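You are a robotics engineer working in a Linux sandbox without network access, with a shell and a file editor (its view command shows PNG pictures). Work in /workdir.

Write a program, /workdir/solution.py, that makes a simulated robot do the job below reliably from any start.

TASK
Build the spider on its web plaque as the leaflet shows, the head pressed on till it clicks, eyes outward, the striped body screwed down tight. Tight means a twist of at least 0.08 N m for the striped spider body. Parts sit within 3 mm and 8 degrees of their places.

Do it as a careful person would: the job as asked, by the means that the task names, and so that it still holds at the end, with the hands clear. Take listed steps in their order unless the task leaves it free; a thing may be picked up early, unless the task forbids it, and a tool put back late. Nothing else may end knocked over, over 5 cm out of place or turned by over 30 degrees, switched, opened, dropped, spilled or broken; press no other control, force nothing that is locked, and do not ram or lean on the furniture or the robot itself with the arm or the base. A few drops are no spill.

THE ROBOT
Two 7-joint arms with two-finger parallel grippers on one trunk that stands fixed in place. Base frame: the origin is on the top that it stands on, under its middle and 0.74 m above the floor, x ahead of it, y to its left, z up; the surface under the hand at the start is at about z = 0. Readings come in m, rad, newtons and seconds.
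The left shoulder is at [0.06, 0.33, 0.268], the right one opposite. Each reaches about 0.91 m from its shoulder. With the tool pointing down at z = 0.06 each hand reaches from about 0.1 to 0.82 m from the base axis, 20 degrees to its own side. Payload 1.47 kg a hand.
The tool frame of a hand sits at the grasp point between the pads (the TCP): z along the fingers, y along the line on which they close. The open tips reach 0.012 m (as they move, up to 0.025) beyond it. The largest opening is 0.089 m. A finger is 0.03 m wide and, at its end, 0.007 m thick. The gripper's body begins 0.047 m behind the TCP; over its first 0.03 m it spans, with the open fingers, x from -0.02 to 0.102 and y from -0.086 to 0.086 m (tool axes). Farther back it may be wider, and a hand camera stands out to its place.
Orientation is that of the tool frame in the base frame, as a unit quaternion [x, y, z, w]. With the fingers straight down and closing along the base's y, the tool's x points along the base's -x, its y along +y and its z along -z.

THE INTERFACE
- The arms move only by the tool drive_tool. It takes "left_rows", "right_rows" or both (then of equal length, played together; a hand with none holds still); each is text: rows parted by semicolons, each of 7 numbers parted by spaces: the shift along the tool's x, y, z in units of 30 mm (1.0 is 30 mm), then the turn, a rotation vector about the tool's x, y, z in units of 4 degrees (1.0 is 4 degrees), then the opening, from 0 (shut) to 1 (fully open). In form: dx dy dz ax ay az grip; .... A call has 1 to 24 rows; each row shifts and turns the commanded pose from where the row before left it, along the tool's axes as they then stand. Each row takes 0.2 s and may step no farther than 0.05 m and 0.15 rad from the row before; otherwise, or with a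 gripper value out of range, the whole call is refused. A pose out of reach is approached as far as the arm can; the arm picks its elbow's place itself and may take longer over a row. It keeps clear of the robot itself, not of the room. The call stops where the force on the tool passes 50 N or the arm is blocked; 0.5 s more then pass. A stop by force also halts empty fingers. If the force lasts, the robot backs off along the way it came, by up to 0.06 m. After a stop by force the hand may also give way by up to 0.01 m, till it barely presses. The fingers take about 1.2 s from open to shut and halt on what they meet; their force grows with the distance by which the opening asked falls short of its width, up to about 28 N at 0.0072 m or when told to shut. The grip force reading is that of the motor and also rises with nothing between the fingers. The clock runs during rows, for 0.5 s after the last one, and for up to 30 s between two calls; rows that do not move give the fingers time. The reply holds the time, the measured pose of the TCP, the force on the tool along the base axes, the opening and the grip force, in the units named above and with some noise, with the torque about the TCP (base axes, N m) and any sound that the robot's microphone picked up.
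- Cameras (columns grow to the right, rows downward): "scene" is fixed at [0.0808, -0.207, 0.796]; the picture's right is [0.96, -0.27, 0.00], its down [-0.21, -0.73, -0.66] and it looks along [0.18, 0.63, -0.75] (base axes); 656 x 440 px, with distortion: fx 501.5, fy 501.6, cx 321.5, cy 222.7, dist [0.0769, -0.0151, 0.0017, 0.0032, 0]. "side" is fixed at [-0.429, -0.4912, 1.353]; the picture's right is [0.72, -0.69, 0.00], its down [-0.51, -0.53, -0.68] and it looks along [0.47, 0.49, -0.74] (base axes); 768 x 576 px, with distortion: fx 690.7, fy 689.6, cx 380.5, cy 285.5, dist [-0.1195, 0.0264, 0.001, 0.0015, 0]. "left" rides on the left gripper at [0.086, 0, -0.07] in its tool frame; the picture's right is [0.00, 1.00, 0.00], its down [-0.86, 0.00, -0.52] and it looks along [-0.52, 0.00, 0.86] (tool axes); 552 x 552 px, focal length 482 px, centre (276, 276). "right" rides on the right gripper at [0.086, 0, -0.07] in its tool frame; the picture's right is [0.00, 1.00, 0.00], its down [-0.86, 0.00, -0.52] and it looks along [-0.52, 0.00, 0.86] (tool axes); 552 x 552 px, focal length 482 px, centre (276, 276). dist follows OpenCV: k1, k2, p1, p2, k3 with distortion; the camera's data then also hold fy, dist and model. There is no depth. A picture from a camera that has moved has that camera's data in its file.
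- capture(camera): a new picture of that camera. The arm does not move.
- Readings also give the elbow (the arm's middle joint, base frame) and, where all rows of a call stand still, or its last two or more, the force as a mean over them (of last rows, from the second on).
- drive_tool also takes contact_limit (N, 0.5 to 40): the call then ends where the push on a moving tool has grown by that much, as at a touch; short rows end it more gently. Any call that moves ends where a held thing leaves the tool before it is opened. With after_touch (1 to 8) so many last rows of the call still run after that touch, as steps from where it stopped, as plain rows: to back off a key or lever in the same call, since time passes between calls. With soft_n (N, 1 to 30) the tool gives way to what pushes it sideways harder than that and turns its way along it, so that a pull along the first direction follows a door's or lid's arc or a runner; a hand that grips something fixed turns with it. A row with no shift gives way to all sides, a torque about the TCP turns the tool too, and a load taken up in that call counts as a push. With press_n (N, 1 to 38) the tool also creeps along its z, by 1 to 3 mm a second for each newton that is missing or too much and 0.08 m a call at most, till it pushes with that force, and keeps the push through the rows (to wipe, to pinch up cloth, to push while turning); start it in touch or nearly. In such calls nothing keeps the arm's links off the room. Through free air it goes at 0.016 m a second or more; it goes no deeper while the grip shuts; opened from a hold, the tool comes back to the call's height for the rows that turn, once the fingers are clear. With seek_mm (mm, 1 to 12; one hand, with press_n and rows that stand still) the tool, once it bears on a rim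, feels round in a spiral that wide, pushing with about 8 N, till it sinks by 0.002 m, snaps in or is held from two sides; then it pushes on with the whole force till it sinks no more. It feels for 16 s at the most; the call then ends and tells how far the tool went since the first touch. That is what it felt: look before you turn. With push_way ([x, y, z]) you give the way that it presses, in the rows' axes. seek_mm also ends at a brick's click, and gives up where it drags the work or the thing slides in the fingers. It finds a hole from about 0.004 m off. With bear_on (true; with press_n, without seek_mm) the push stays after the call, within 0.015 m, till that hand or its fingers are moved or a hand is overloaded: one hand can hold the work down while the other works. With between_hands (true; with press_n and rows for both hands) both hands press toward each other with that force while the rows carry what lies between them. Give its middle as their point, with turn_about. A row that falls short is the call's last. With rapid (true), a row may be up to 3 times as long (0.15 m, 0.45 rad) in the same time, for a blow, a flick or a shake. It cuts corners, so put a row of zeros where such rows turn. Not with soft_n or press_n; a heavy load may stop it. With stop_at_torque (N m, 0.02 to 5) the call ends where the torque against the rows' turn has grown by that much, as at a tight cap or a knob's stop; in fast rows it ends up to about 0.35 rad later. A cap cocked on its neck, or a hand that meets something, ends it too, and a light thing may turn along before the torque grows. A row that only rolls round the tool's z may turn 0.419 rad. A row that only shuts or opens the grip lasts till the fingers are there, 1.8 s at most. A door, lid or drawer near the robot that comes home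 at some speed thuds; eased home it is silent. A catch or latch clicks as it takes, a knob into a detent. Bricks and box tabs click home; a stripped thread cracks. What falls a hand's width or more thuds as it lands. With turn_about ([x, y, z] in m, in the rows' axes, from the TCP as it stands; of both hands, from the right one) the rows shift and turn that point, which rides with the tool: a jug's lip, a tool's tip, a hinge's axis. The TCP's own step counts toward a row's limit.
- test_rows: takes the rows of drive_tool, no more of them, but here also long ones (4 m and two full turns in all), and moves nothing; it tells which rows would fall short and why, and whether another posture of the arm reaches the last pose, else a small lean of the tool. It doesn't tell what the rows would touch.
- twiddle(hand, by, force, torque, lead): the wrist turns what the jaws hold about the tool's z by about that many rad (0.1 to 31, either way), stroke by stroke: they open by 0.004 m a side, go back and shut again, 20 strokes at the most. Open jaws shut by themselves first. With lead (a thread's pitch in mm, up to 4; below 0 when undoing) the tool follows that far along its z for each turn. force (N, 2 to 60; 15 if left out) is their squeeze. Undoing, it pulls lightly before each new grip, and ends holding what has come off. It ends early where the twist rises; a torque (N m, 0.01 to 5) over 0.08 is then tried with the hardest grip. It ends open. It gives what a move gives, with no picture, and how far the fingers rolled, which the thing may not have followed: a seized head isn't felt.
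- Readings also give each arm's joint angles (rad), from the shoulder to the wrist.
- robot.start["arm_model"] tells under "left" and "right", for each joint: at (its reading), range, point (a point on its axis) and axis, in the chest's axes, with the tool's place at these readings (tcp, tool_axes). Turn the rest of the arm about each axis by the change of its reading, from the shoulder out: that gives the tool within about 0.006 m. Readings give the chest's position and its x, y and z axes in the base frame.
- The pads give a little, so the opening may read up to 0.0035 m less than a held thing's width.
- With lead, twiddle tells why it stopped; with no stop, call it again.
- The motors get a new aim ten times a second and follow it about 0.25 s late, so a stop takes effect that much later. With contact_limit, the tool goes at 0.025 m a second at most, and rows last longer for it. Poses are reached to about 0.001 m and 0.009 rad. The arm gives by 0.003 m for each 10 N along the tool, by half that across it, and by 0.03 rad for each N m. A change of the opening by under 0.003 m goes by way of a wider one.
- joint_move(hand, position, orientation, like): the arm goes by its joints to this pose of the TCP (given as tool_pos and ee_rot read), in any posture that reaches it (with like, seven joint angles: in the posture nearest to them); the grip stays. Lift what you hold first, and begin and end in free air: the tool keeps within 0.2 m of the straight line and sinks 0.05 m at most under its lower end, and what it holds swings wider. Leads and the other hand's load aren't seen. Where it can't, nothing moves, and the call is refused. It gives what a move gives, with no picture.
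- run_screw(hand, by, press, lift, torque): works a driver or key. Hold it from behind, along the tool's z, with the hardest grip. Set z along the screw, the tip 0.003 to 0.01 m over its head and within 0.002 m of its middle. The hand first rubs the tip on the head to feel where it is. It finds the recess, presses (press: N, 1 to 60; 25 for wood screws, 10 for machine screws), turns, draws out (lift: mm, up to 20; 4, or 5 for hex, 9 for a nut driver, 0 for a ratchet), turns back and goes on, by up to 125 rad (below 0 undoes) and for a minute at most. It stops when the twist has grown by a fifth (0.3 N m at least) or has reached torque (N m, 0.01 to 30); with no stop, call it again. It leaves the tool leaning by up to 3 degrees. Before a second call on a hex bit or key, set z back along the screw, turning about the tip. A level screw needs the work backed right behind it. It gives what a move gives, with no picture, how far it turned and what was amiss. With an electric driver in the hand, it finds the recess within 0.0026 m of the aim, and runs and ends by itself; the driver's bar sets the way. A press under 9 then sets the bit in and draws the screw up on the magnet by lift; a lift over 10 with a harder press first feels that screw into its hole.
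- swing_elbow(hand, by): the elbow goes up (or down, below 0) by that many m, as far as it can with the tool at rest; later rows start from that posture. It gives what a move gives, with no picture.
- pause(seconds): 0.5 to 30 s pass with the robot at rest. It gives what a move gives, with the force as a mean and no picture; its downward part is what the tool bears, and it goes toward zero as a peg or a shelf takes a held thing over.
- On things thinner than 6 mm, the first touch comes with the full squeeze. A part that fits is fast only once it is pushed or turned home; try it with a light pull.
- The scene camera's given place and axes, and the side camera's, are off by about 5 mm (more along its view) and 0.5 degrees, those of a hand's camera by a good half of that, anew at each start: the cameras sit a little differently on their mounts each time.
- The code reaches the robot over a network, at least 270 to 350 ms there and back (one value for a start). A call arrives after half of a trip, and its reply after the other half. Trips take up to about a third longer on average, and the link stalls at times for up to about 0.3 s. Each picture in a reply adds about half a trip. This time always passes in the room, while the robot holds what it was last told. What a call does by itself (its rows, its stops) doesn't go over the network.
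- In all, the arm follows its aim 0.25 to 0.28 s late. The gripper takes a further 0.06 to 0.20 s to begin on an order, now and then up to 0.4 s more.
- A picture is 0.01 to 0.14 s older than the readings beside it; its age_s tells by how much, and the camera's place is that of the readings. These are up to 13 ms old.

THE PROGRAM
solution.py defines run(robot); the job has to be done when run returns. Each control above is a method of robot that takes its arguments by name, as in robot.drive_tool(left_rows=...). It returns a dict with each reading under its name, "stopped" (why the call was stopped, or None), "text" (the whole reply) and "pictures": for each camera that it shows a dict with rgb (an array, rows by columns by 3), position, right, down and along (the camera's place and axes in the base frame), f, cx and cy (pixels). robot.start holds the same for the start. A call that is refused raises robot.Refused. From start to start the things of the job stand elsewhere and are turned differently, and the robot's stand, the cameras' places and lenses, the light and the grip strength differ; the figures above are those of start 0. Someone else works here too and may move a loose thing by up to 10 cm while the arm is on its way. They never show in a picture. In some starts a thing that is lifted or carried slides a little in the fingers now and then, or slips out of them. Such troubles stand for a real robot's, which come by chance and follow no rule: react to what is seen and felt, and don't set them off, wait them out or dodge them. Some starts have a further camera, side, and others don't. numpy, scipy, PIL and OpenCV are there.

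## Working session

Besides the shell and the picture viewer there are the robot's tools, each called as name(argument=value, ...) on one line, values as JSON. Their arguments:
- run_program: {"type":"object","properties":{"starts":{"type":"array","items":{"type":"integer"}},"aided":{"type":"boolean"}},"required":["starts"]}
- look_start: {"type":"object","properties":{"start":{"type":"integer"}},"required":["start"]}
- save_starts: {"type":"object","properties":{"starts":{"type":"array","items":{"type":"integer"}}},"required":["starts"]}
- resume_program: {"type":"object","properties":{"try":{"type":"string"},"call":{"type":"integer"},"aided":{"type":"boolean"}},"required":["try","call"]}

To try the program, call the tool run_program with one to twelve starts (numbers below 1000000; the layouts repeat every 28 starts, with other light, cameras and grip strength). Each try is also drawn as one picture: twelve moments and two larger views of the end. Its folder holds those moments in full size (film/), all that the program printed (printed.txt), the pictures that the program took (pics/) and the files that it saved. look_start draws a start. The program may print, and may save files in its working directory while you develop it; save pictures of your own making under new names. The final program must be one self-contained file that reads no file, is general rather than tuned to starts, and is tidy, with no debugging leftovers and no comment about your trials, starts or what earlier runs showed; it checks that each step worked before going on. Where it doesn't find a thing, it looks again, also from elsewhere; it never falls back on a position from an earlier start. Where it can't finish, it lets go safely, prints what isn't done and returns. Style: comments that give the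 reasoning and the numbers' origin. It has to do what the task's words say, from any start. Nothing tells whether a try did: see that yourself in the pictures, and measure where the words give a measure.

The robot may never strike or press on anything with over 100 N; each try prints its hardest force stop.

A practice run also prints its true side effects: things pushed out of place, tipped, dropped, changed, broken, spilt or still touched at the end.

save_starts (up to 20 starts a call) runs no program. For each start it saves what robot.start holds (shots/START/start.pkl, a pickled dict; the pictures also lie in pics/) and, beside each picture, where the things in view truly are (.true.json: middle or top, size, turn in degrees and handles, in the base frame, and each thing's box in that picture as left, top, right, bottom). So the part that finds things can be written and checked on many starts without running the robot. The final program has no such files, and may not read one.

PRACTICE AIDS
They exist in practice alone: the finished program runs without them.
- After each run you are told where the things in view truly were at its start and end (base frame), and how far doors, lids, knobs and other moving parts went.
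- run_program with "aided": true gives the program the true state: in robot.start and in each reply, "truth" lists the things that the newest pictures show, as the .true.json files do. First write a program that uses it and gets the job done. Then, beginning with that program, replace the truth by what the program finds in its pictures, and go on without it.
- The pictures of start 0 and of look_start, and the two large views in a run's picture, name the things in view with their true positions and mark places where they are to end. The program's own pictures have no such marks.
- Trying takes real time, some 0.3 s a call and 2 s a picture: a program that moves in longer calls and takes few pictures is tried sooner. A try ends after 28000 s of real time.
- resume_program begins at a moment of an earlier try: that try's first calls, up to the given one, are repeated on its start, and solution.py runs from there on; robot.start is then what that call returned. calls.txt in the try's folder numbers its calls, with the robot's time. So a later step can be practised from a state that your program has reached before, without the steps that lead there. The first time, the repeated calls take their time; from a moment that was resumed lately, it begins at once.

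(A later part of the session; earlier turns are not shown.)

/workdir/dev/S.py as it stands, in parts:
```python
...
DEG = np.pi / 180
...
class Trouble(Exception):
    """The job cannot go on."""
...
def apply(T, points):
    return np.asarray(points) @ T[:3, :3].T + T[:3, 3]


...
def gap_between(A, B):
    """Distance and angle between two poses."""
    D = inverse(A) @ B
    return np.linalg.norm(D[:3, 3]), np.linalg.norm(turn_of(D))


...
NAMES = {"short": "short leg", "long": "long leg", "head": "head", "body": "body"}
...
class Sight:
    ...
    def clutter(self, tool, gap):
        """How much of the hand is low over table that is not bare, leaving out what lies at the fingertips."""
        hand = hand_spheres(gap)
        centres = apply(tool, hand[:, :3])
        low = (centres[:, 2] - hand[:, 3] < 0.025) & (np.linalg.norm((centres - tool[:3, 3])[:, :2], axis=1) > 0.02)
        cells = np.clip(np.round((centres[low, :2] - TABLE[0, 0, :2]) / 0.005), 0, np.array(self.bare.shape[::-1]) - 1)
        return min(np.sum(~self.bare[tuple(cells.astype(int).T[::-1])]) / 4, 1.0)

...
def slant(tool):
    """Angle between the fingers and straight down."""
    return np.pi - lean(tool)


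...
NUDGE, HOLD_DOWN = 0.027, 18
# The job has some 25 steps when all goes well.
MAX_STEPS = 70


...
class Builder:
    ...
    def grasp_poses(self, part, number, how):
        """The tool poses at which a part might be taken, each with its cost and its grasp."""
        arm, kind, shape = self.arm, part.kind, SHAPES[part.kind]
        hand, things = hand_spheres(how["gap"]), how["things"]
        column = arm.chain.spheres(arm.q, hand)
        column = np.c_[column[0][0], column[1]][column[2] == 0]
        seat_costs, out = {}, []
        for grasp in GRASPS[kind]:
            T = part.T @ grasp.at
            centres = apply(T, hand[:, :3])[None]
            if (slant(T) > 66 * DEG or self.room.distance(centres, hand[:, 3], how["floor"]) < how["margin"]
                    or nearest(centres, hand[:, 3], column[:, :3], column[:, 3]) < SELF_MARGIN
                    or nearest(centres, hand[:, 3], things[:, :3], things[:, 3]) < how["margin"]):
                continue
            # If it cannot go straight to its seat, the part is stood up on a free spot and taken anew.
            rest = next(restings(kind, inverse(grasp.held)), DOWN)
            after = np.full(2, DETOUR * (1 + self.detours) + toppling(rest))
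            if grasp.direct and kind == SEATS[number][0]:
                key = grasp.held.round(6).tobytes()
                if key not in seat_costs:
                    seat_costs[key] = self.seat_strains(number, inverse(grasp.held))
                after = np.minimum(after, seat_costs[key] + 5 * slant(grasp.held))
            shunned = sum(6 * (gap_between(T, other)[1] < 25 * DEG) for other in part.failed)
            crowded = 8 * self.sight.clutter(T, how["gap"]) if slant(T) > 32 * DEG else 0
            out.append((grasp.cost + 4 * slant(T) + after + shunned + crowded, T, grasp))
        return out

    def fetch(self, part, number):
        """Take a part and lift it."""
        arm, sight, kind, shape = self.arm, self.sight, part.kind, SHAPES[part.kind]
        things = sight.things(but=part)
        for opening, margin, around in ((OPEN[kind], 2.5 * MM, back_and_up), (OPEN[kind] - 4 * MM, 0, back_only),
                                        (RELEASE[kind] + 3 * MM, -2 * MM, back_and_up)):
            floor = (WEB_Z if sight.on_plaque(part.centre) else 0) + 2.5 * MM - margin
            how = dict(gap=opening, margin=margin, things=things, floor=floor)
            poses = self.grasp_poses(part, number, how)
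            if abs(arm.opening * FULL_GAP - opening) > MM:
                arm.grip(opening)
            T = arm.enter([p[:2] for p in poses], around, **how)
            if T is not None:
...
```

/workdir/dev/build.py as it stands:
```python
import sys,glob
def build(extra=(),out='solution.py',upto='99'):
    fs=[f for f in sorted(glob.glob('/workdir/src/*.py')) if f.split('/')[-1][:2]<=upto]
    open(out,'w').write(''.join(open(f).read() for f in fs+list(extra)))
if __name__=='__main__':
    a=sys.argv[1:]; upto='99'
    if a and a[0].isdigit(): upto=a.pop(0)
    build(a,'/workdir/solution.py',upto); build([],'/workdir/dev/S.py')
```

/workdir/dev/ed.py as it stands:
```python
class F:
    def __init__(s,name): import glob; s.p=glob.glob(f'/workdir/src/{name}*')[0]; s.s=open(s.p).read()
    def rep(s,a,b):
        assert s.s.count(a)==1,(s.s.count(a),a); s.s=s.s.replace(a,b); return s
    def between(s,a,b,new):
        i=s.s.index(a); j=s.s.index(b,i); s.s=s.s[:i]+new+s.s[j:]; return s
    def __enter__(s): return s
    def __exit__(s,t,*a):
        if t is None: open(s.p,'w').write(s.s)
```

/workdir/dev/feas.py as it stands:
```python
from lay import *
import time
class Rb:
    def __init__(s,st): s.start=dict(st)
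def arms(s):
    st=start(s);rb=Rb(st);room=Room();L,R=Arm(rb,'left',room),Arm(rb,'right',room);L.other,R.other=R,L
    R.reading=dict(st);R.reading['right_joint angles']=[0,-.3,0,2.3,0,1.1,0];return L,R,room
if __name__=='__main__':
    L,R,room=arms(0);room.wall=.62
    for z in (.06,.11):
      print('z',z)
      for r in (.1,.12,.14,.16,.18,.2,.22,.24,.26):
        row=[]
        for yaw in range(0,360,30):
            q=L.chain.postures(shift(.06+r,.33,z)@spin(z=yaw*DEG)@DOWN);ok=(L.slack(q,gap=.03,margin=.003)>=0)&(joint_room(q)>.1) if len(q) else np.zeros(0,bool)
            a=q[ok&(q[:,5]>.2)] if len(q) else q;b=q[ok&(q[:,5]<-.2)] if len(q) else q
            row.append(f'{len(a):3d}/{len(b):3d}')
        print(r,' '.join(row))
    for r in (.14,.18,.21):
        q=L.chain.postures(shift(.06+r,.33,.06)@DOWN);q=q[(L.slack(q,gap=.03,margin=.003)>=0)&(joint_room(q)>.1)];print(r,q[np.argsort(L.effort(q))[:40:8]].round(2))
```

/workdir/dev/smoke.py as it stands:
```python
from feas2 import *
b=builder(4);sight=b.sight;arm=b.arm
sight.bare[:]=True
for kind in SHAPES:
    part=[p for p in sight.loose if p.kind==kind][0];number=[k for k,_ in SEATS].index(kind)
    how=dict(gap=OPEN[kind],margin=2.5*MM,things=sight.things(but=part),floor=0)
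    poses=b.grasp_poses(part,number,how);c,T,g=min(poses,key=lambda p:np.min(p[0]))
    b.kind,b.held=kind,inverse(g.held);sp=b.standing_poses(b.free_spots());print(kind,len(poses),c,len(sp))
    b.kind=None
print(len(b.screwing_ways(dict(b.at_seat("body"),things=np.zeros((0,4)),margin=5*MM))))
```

```bash
cd /workdir && cat src/50_sight.py
```

```text
# ---------------------------------------------------------------------------------------------------------------
# Looking round, and keeping track of what has been seen
# ---------------------------------------------------------------------------------------------------------------

# The leaflet's order: head, short legs, long legs, body.
SEATS = ([("head", HEAD_SEAT)] + [(kind, socket_seat(a)) for kind in ("short", "long") for a in SOCKETS[kind]]
         + [("body", BODY_SEAT)])
BODY = len(SEATS) - 1
# Least share of its outline that a part shows when it is really there; other dark things come up to about this.
LIKELY = {"short": 0.4, "long": 0.42, "head": 0.55, "body": 0.45}
HUB_SPHERES = np.vstack([np.c_[circle(0, 0, 24 * MM, 24), np.full((24, 2), (12 * MM, 9 * MM))],
                         np.c_[circle(0, 0, WEB_RADIUS - 4 * MM, 72), np.full((72, 2), 4 * MM)],
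                         np.array([(0, 0, 20, 15), (0, 0, 35, 6)]) * MM])
TABLE = np.stack(np.meshgrid(np.arange(-0.04, 0.68, 0.005), np.arange(-0.25, 0.95, 0.005), [0.0]), -1)[:, :, 0]


class Part:
    """A loose part as it was last seen."""

    def __init__(self, kind, T, share):
        self.kind, self.T, self.share = kind, T, share
        self.sightings = []               # (view, pixel of the pivot)
        self.looks = []                   # the directions from which it has been examined
        self.misses = 0                   # how many views in a row have not shown it
        self.failed = []                  # tool poses at which taking it did not work

    @property
    def centre(self):
        return apply(self.T, SHAPES[self.kind].pivot)


class Sight:
    """What the camera on the working hand has found out."""

    def __init__(self, robot, arm, room):
        self.robot, self.arm, self.room = robot, arm, room
        self.correction = np.eye(4)       # the camera's true place on its mount
        self.plaque = None
        self.loose = []
        self.seated = []                  # numbers of the SEATS that are filled
        self.tumbled = set()              # the kinds of which a part may no longer stand upright
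        self.bare = np.zeros(TABLE.shape[:2], bool)
        self.overviews = [View(robot.start["pictures"][h], robot.start[f"{h}_finger_gap"]) for h in ("left", "right")]
        self.measure_room()

    def measure_room(self):
        """Find the wall and the leaflets.  Till they are seen, they are taken to be as near as they can be."""
        centres, radii, _ = self.arm.chain.spheres(self.arm.q, hand_spheres(self.arm.gap))
        self.room.wall = find_wall(self.overviews) or (centres[0, :, 1] + radii).max() + 0.025
        self.room.leaflets = find_leaflets(self.overviews)
        self.room.front = min([leaflet[0, 3] for leaflet in self.room.leaflets], default=0.45) + 0.18
        log("room", self.room.wall, [six(T) for T in self.room.leaflets])

    def mounted(self, plaque=None):
        """Shapes and poses of the parts on the plaque."""
        return [(SHAPES[SEATS[i][0]], (self.plaque if plaque is None else plaque) @ SEATS[i][1]) for i in self.seated]

    def things(self, but=None):
        """Spheres of all that stands on the table."""
        spheres = [SHAPES[p.kind].spheres_at(p.T) for p in self.loose if p is not but and p.share > LIKELY[p.kind]]
        if self.plaque is not None:
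            spheres += [shape.spheres_at(T) for shape, T in self.mounted()]
            spheres.append(np.c_[apply(self.plaque, HUB_SPHERES[:, :3]), HUB_SPHERES[:, 3]])
        return np.vstack(spheres + [NOTHING])

    def clutter(self, tool, gap):
        """How much of the hand is low over table that is not bare, leaving out what lies at the fingertips."""
        hand = hand_spheres(gap)
        centres = apply(tool, hand[:, :3])
        low = (centres[:, 2] - hand[:, 3] < 0.025) & (np.linalg.norm((centres - tool[:3, 3])[:, :2], axis=1) > 0.02)
        cells = np.clip(np.round((centres[low, :2] - TABLE[0, 0, :2]) / 0.005), 0, np.array(self.bare.shape[::-1]) - 1)
        return min(np.sum(~self.bare[tuple(cells.astype(int).T[::-1])]) / 4, 1.0)

    def on_plaque(self, point):
        return np.linalg.norm((point - self.plaque[:3, 3])[:2]) < WEB_RADIUS

    def look(self):
        view = View(self.robot.capture(camera=self.arm.hand)["pictures"][self.arm.hand], self.arm.gap, self.correction)
        self.arm.anchor(view.tool)
        return view

    def look_at(self, target, distance, azimuths=(), tilt=31, aside=(0, 0), shun=lambda way: 0):
        """A view of the target, if it can be from about one of these directions and this tilt (degrees); or None.

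        `aside` turns the camera so that the target lies so many degrees to the right of and above the middle.
        `shun` gives a further cost for each direction from the target to the camera.
        """
        self.room.things, poses = self.things(), []
        back = spin(z=np.pi / 2) @ shift(z=-distance) @ spin(-aside[1] * DEG, -aside[0] * DEG)
        for a, t, farther in product(np.arange(12) * 30 * DEG + sum(azimuths[:1]), (-15, 0, 15, 31, 42), (0, 0.06, 0.14)):
            camera = shift(*target) @ spin(z=a) @ spin(y=-t * DEG) @ DOWN @ shift(z=-farther) @ back
            if not self.room.hides(camera[:3, 3], np.asarray(target) + (0, 0, 0.01)):
                off = min([abs(wrap(a - wanted)) for wanted in azimuths], default=0)
                cost = 2.5 * off + abs(t - tilt) / 12 + 45 * farther + shun(unit(camera[:3, 3] - target))
                poses.append((cost, camera @ inverse(CAMERA_MOUNT)))
        return None if self.arm.go(poses) is None else self.look()

    # The plaque

    def direction(self, view, web):
        """The plaque's pose from its web's.  Once parts are on it, they tell which way it points."""
        if not self.seated:
            return plaque_direction(view, web)
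        return max((web @ spin(z=30 * k * DEG) for k in range(12)), key=lambda way: sum(
            fit(shape, [view], T, [.001] * 3 + [.03] * 3, (3, 2))[1] for shape, T in self.mounted(way)[:5]))

    def track_plaque(self, view, held=()):
        """Bring the plaque's pose up to date.  False if the view does not show it about where it was."""
        T, share = fit(WEB, [view], self.plaque, [.004, .004, .001, .003, .003, .04], (12, 7, 4, 2.5),
                       prior=upright(*self.plaque[:2, 3], 0, heading(self.plaque)), blockers=self.mounted() + list(held))
        log("track", six(inverse(self.plaque) @ T), share, view=view, plaque=T, seated=list(self.seated))
        if share > 0.55:
            self.plaque = T
        return share > 0.55

    def locate_plaque(self, held=None):
        """Find the plaque afresh, and give a view of all of it.  `held` is the shape and pose of what is in the hand."""
        for attempt in range(8):
            place = self.plaque[:3, 3] + (0.08 * np.r_[circle(0, 0, 1, 3)[attempt % 3], 0] if attempt > 3 else 0)
            view = self.look_at(place, 0.3 if attempt < 2 else 0.4, tilt=15, aside=(0, 0 if held is None else 15),
                                azimuths=(attempt * 2.0,)[:attempt])
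            web = view and find_plaque(view, [] if held is None else [(held[0], view.tool @ held[1])])
            log("locate", web is not None and six(web), view=view)
            if web is not None:
                near = np.linalg.norm((web[:3, 3] - place)[:2]) < 0.04
                self.plaque = self.direction(view, web)
                if near and self.track_plaque(view, [] if held is None else [(held[0], view.tool @ held[1])]):
                    return view
        raise Trouble("the plaque is not to be found")

    def calibrate(self):
        """Find the camera's true place from three views of the web, which must stay where it is meanwhile."""
        for _ in range(4):
            views, webs, first = [], [], heading(self.arm.tool) + np.pi
            way = -1 if self.arm.q[6] < 0 else 1              # the way that the wrist has room to turn
            for turn, tilt, aside in ((0, 31, (-8, 4)), (1.6, 5, (8, 4)), (3.1, 31, (0, 8))):
                view = self.look_at(self.plaque[:3, 3], 0.22, (first - way * turn,), tilt, aside)
                web = view and find_plaque(view)
                if web is None or np.linalg.norm((web - self.plaque)[:2, 3]) > 0.03:
                    break
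                views.append(view)
                webs.append(web)
                self.plaque = upright(*web[:2, 3], 0, heading(web))
            else:
                correction, web, miss = calibrate(views, webs)
                log("calibrated", six(correction), six(web), miss, view=views[1])
                # The mount is only off by some mm and a part of a degree; much more means that the plaque was moved.
                if miss < 0.4 and np.abs(correction[:2, 3]).max() < 0.01 and np.linalg.norm(turn_of(correction)) < 1.5 * DEG:
                    self.correction, self.plaque = correction, self.direction(views[1], web)
                    for view in self.overviews[:1] + self.overviews[2:]:
                        view.correct(correction)
                    return
            self.locate_plaque()
        raise Trouble("the camera could not be checked against the web")

    # The loose parts

    def notice(self, view):
        """Bring the list of loose parts and the map of the bare table up to date."""
        pixels = view.project(TABLE)
        seen = view.shows(pixels) & (np.linalg.norm(TABLE - view.eye, axis=2) < 0.6)
        wood = cv2.remap(beyond_wood(view, "orange"), pixels.astype(np.float32), None, cv2.INTER_LINEAR)
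        self.bare[seen] = (wood[seen] > -0.2) & (wood[seen] < 0.4)
        known, found = list(self.mounted()), []
        for kind in ("body", "short", "long", "head"):
            shape = SHAPES[kind]
            for spot in spots_of(kind, view, kind in self.tumbled) if self.wanted(kind) else ():
                place = view.on_level(spot, shape.pivot[2])
                # A patch on something that is already accounted for is no further part.
                taken = [np.linalg.norm(view.project(apply(T, other.pivot)) - spot) / scale_at(view, place)
                         < (0.03 if other is SHAPES["body"] else 0.016 if kind == "head" else 0.009) for other, T in known]
                on_table = np.all((TABLE[0, 0] - place < 0.03)[:2] & (place - TABLE[-1, -1] < 0.03)[:2])
                if any(taken) or not on_table or self.room.hides(view.eye, place) or np.linalg.norm(place - view.eye) > 0.65:
                    continue
                part = Part(kind, *fit_resting(kind, view, spot, self.mounted(), kind in self.tumbled))
                part.sightings.append((view, spot))
                found.append(part)
                if part.share > LIKELY[kind]:
                    known.append((shape, part.T))
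        for old in list(self.loose):
            same = [p for p in found if p.kind == old.kind and np.linalg.norm(
                p.sightings[0][1] - view.project(old.centre)) < 0.018 * scale_at(view, old.centre)]
            found = [p for p in found if p not in same]
            plain = view.shows(view.project(old.centre + np.c_[circle(0, 0, .03, 8), np.zeros(8)])).all()
            plain, likely = plain and not self.room.hides(view.eye, old.centre), old.share > LIKELY[old.kind]
            if plain and likely and all(p.share < 0.7 for p in same):      # it may be just where it was seen before
                T, share = best_fit(old.kind, [view], [old.T], [.003] * 3 + [.03] * 3, self.mounted())
                again = Part(old.kind, grounded(old.kind, view, T), share)
                again.sightings.append((view, view.project(again.centre)))
                same += [again] * (share > LIKELY[old.kind])
            if same:
                new = max(same, key=lambda p: p.share + 0.15 * rests_flat(p.kind, p.T))
                old.sightings, old.misses = old.sightings + new.sightings, 0
                if plain and new.share > 0.35 or new.share > old.share + 0.1:
                    old.T, old.share = new.T, new.share
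            elif plain:                   # glare can hide a part from one side
                old.misses += 1
                if old.misses > likely:
                    self.loose.remove(old)
        self.loose += found
        self.room.things = self.things()
        log("notice", [(p.kind, round(p.share, 2), *(p.centre * 1000).round().astype(int).tolist()) for p in self.loose if p.share > .3 and view.shows(view.project(p.centre))], view=view, loose=[(p.kind, p.T, p.share) for p in self.loose])

    def wanted(self, kind):
        """How many parts of this kind are still to be put on."""
        return sum(k == kind and i not in self.seated for i, (k, _) in enumerate(SEATS))

    def all_found(self):
        found = [p.kind for p in self.loose if p.share > LIKELY[p.kind] and not p.misses]
        return all(found.count(kind) >= self.wanted(kind) for kind in SHAPES)

    def sweep(self, near, distance=0.42, radius=1.0):
        """Views that cover the table between them, from one place outward."""
        cells = TABLE[::5, ::5].reshape(-1, 3)
        away = np.linalg.norm(cells - near, axis=1)
        reach = np.linalg.norm((cells - SHOULDER[self.arm.hand])[:, :2], axis=1)
        unseen = (self.room.free(cells) > 0) & (reach > 0.08) & (reach < 0.7) & (away < radius)
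        apart = np.linalg.norm(cells[:, None] - cells, axis=2)
        while unseen.sum() > 8:
            worth = (apart < 0.35 * distance) @ (unseen * np.exp(-away / 0.15))
            best = np.argmax(worth * unseen)
            unseen &= apart[best] > 0.05
            view = self.look_at(cells[best], distance, tilt=12, aside=(0, 5))
            if view:
                covered = view.shows(view.project(cells + (0, 0, 0.02)), 35) & ~self.room.hides(view.eye, cells + (0, 0, 0.02))
                unseen &= ~(covered & (np.linalg.norm(cells - view.eye, axis=1) < 1.4 * distance))
                yield view

    def survey(self):
        """Find the plaque, calibrate the camera on it, and find the parts round it."""
        # The kit lies before its leaflet, which is the one next to the wall.
        middle = np.array([0.3, max([leaflet[1, 3] for leaflet in self.room.leaflets], default=0.3), 0])
        for view in self.sweep(middle):
            self.overviews.append(view)
            self.plaque = find_plaque(view)
            if self.plaque is not None:
                break
        else:
            raise Trouble("the plaque is not to be found")
        self.calibrate()
        for view in self.overviews[:1] + self.overviews[2:]:
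            self.notice(view)
        for view in self.sweep(self.plaque[:3, 3]):
            self.overviews.append(view)
            self.notice(view)
            if self.all_found():
                break
        self.measure_room()

    def search(self, near, distance, radius=1.0):
        """Look for parts that are not where they were."""
        for view in self.sweep(np.r_[near[:2], 0], distance, radius):
            self.notice(view)
            if self.all_found():
                break

    def examine(self, part):
        """Look at a part closely, from several sides if need be.  True if its pose is then sure."""
        kind, part.sightings = part.kind, []

        def side_on(way):
            """Only from the side is a leg's peg plainly unlike its foot."""
            return abs(way @ part.T[:3, 1]) if kind in SOCKETS else 1

        def shun(way):
            return 15 * max(0.4 - side_on(way), 0) + sum(24 * max(way @ other - 0.75, 0) for other in part.looks[-2:])

        for attempt in range(4):
            front = (heading(part.T) + np.pi,) if kind == "head" and not attempt else ()
            view = self.look_at(part.centre, 0.2, front, aside=(0, 6), shun=shun)
            if view is None:
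                return False
            part.looks.append(unit(view.eye - part.centre))
            if self.on_plaque(part.centre):
                self.track_plaque(view)
            self.notice(view)
            if part not in self.loose:
                return False
            if part.misses:
                continue
            if (part.share > 0.7 and side_on(part.looks[-1]) > 0.25 and rests_flat(kind, part.T)
                    and not self.on_plaque(part.centre) and (kind in SOCKETS or kind not in self.tumbled)):
                return True
            if len(part.sightings) > 1:
                part.T, part.share = self.weigh(part)
                log("anyhow", six(part.T), lean(part.T) / DEG, part.share)
                if part.share > (0.6 if attempt < 2 else 0.45):
                    return True
        return False

    def weigh(self, part):
        """A part's pose and share from all its sightings, but for the worst one if there are more than two."""
        kind, blockers = part.kind, self.mounted()
        views, spots = map(list, zip(*part.sightings))
        guesses = [part.T] + [turned_round(kind, part.T)] * (kind in SOCKETS)
        fits = [best_fit(kind, views, [T], [.005] * 3 + [.06] * 3, blockers) for T in guesses]
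        T, share = likeliest(kind, fits + fit_anyhow(kind, views, spots, blockers))
        if len(views) < 3:
            return T, share
        views.remove(min(views, key=lambda view: fit(SHAPES[kind], [view], T, [1e-4] * 6, (2,), blockers=blockers)[1]))
        return best_fit(kind, views, [T], [.003] * 3 + [.06] * 3, blockers)
```

```bash
cd /workdir && (PYTHONPATH=dev python3 dev/feas2.py 15 5 12 > /tmp/f1.txt 2>&1 & PYTHONPATH=dev python3 dev/feas2.py 17 26 > /tmp/f2.txt 2>&1; wait; cat /tmp/f1.txt /tmp/f2.txt)
```

```text
Traceback (most recent call last):
  File "/workdir/dev/feas2.py", line 2, in <module>
    from feas import *
  File "/workdir/dev/feas.py", line 1, in <module>
    from lay import *
  File "/workdir/dev/lay.py", line 2, in <module>
    from S import *;from truths import truth;import pickle
    ^^^^^^^^^^^^^^^
  File "/workdir/dev/S.py", line 8, in <module>
    import cv2
ModuleNotFoundError: No module named 'cv2'
Traceback (most recent call last):
  File "/workdir/dev/feas2.py", line 2, in <module>
    from feas import *
  File "/workdir/dev/feas.py", line 1, in <module>
    from lay import *
  File "/workdir/dev/lay.py", line 2, in <module>
    from S import *;from truths import truth;import pickle
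    ^^^^^^^^^^^^^^^
  File "/workdir/dev/S.py", line 8, in <module>
    import cv2
ModuleNotFoundError: No module named 'cv2'
```

```bash
cd /workdir && (python3 dev/feas2.py 15 5 12 > /tmp/f1.txt 2>&1 & python3 dev/feas2.py 17 26 > /tmp/f2.txt 2>&1; wait; cat /tmp/f1.txt /tmp/f2.txt)
```

```text
15 long r315 f100: c3D w13 sl15 ro0 q60.7 pass0 3s | long r88 f174: c15- w8 sl14 ro29 q6-0.9 pass0 1s | long r397 f65: c3D w13 sl15 ro0 q60.6 pass0 3s | short r111 f362: c5D w13 sl30 ro0 q61.2 pass0 4s | head r355 f57: c3D w28 sl15 ro0 q60.8 pass0 3s | body r405 f66: c2D w54 sl0 ro150 q60.6 pass0 3s
5 long r317 f71: c3D w13 sl14 ro14 q60.7 pass0 5s | long r179 f70: c6D w13 sl15 ro0 q6-0.7 pass0 2s | long r416 f70: c1D w13 sl0 ro0 q60.7 pass0 4s
12 long r99 f272: c9D w13 sl30 ro0 q61.2 pass0 2s | long r369 f67: c2D w13 sl0 ro0 q60.7 pass0 2s | short r379 f66: c1D w13 sl0 ro0 q60.7 pass0 5s | short r389 f54: c1D w13 sl0 ro0 q60.7 pass0 5s | head r397 f69: c3D w28 sl15 ro0 q60.9 pass0 4s | body r106 f349: c5D w54 sl30 ro30 q61.2 pass0 1s
17 long r367 f68: c3D w13 sl15 ro0 q60.4 pass0 4s | long r529 f60: c3D w13 sl15 ro0 q60.5 pass0 4s | long r453 f82: c3D w13 sl15 ro0 q60.4 pass0 3s | head r475 f53: c3D w28 sl15 ro0 q60.4 pass0 3s | body r323 f73: c1D w54 sl0 ro60 q60.6 pass0 3s
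26 long r379 f46: c0D w13 sl0 ro0 q60.7 pass0 6s | long r340 f64: c0D w13 sl0 ro0 q60.7 pass0 4s | short r144 f275: c5D w13 sl30 ro0 q61.2 pass0 5s | body r506 f72: c1D w54 sl0 ro30 q60.8 pass0 3s
```

```bash
cd /workdir/dev && cat > e1.py <<'EOF'
from ed import *
with F('70') as f:
    f.rep('''# The job has some 25 steps when all goes well.
MAX_STEPS = 70
''','''# The job has some 25 steps when all goes well.  A part is given up after so many vain tries to take it.
MAX_STEPS, MAX_TRIES = 70, 9
''')
    f.rep('''            centres = apply(T, hand[:, :3])[None]
            if (slant(T) > 66 * DEG or self.room''','''            centres = apply(T, hand[:, :3])[None]
            if (slant(T) > 66 * DEG or self.room''')
    f.rep('''            shunned = sum(6 * (gap_between(T, other)[1] < 25 * DEG) for other in part.failed)
            crowded = 8 * self.sight.clutter(T, how["gap"]) if slant(T) > 32 * DEG else 0
            out.append((grasp.cost + 4 * slant(T) + after + shunned + crowded, T, grasp))
''','''            failures = sum(gap_between(T, other)[1] < 25 * DEG for other in part.failed)
            crowded = 8 * self.sight.clutter(T, how["gap"]) if slant(T) > 32 * DEG else 0
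            out += [(grasp.cost + 4 * slant(T) + after + 6 * failures + crowded, T, grasp)] * int(failures < 3)
''')
    f.rep('''        things = sight.things(but=part)
        for opening''','''        if len(part.failed) >= MAX_TRIES:
            raise Trouble(f"a {NAMES[kind]} cannot be taken from where it is")
        things = sight.things(but=part)
        for opening''')
EOF
python3 e1.py && cd .. && python3 dev/build.py && python3 dev/smoke.py 2>&1 | tail -5
```

```text
short 272 [0.081 4.399] 72
long 111 [2.551 7.986] 72
head 18 [4.987 9.297] 216
body 463 [0.34  5.074] 72
3
```

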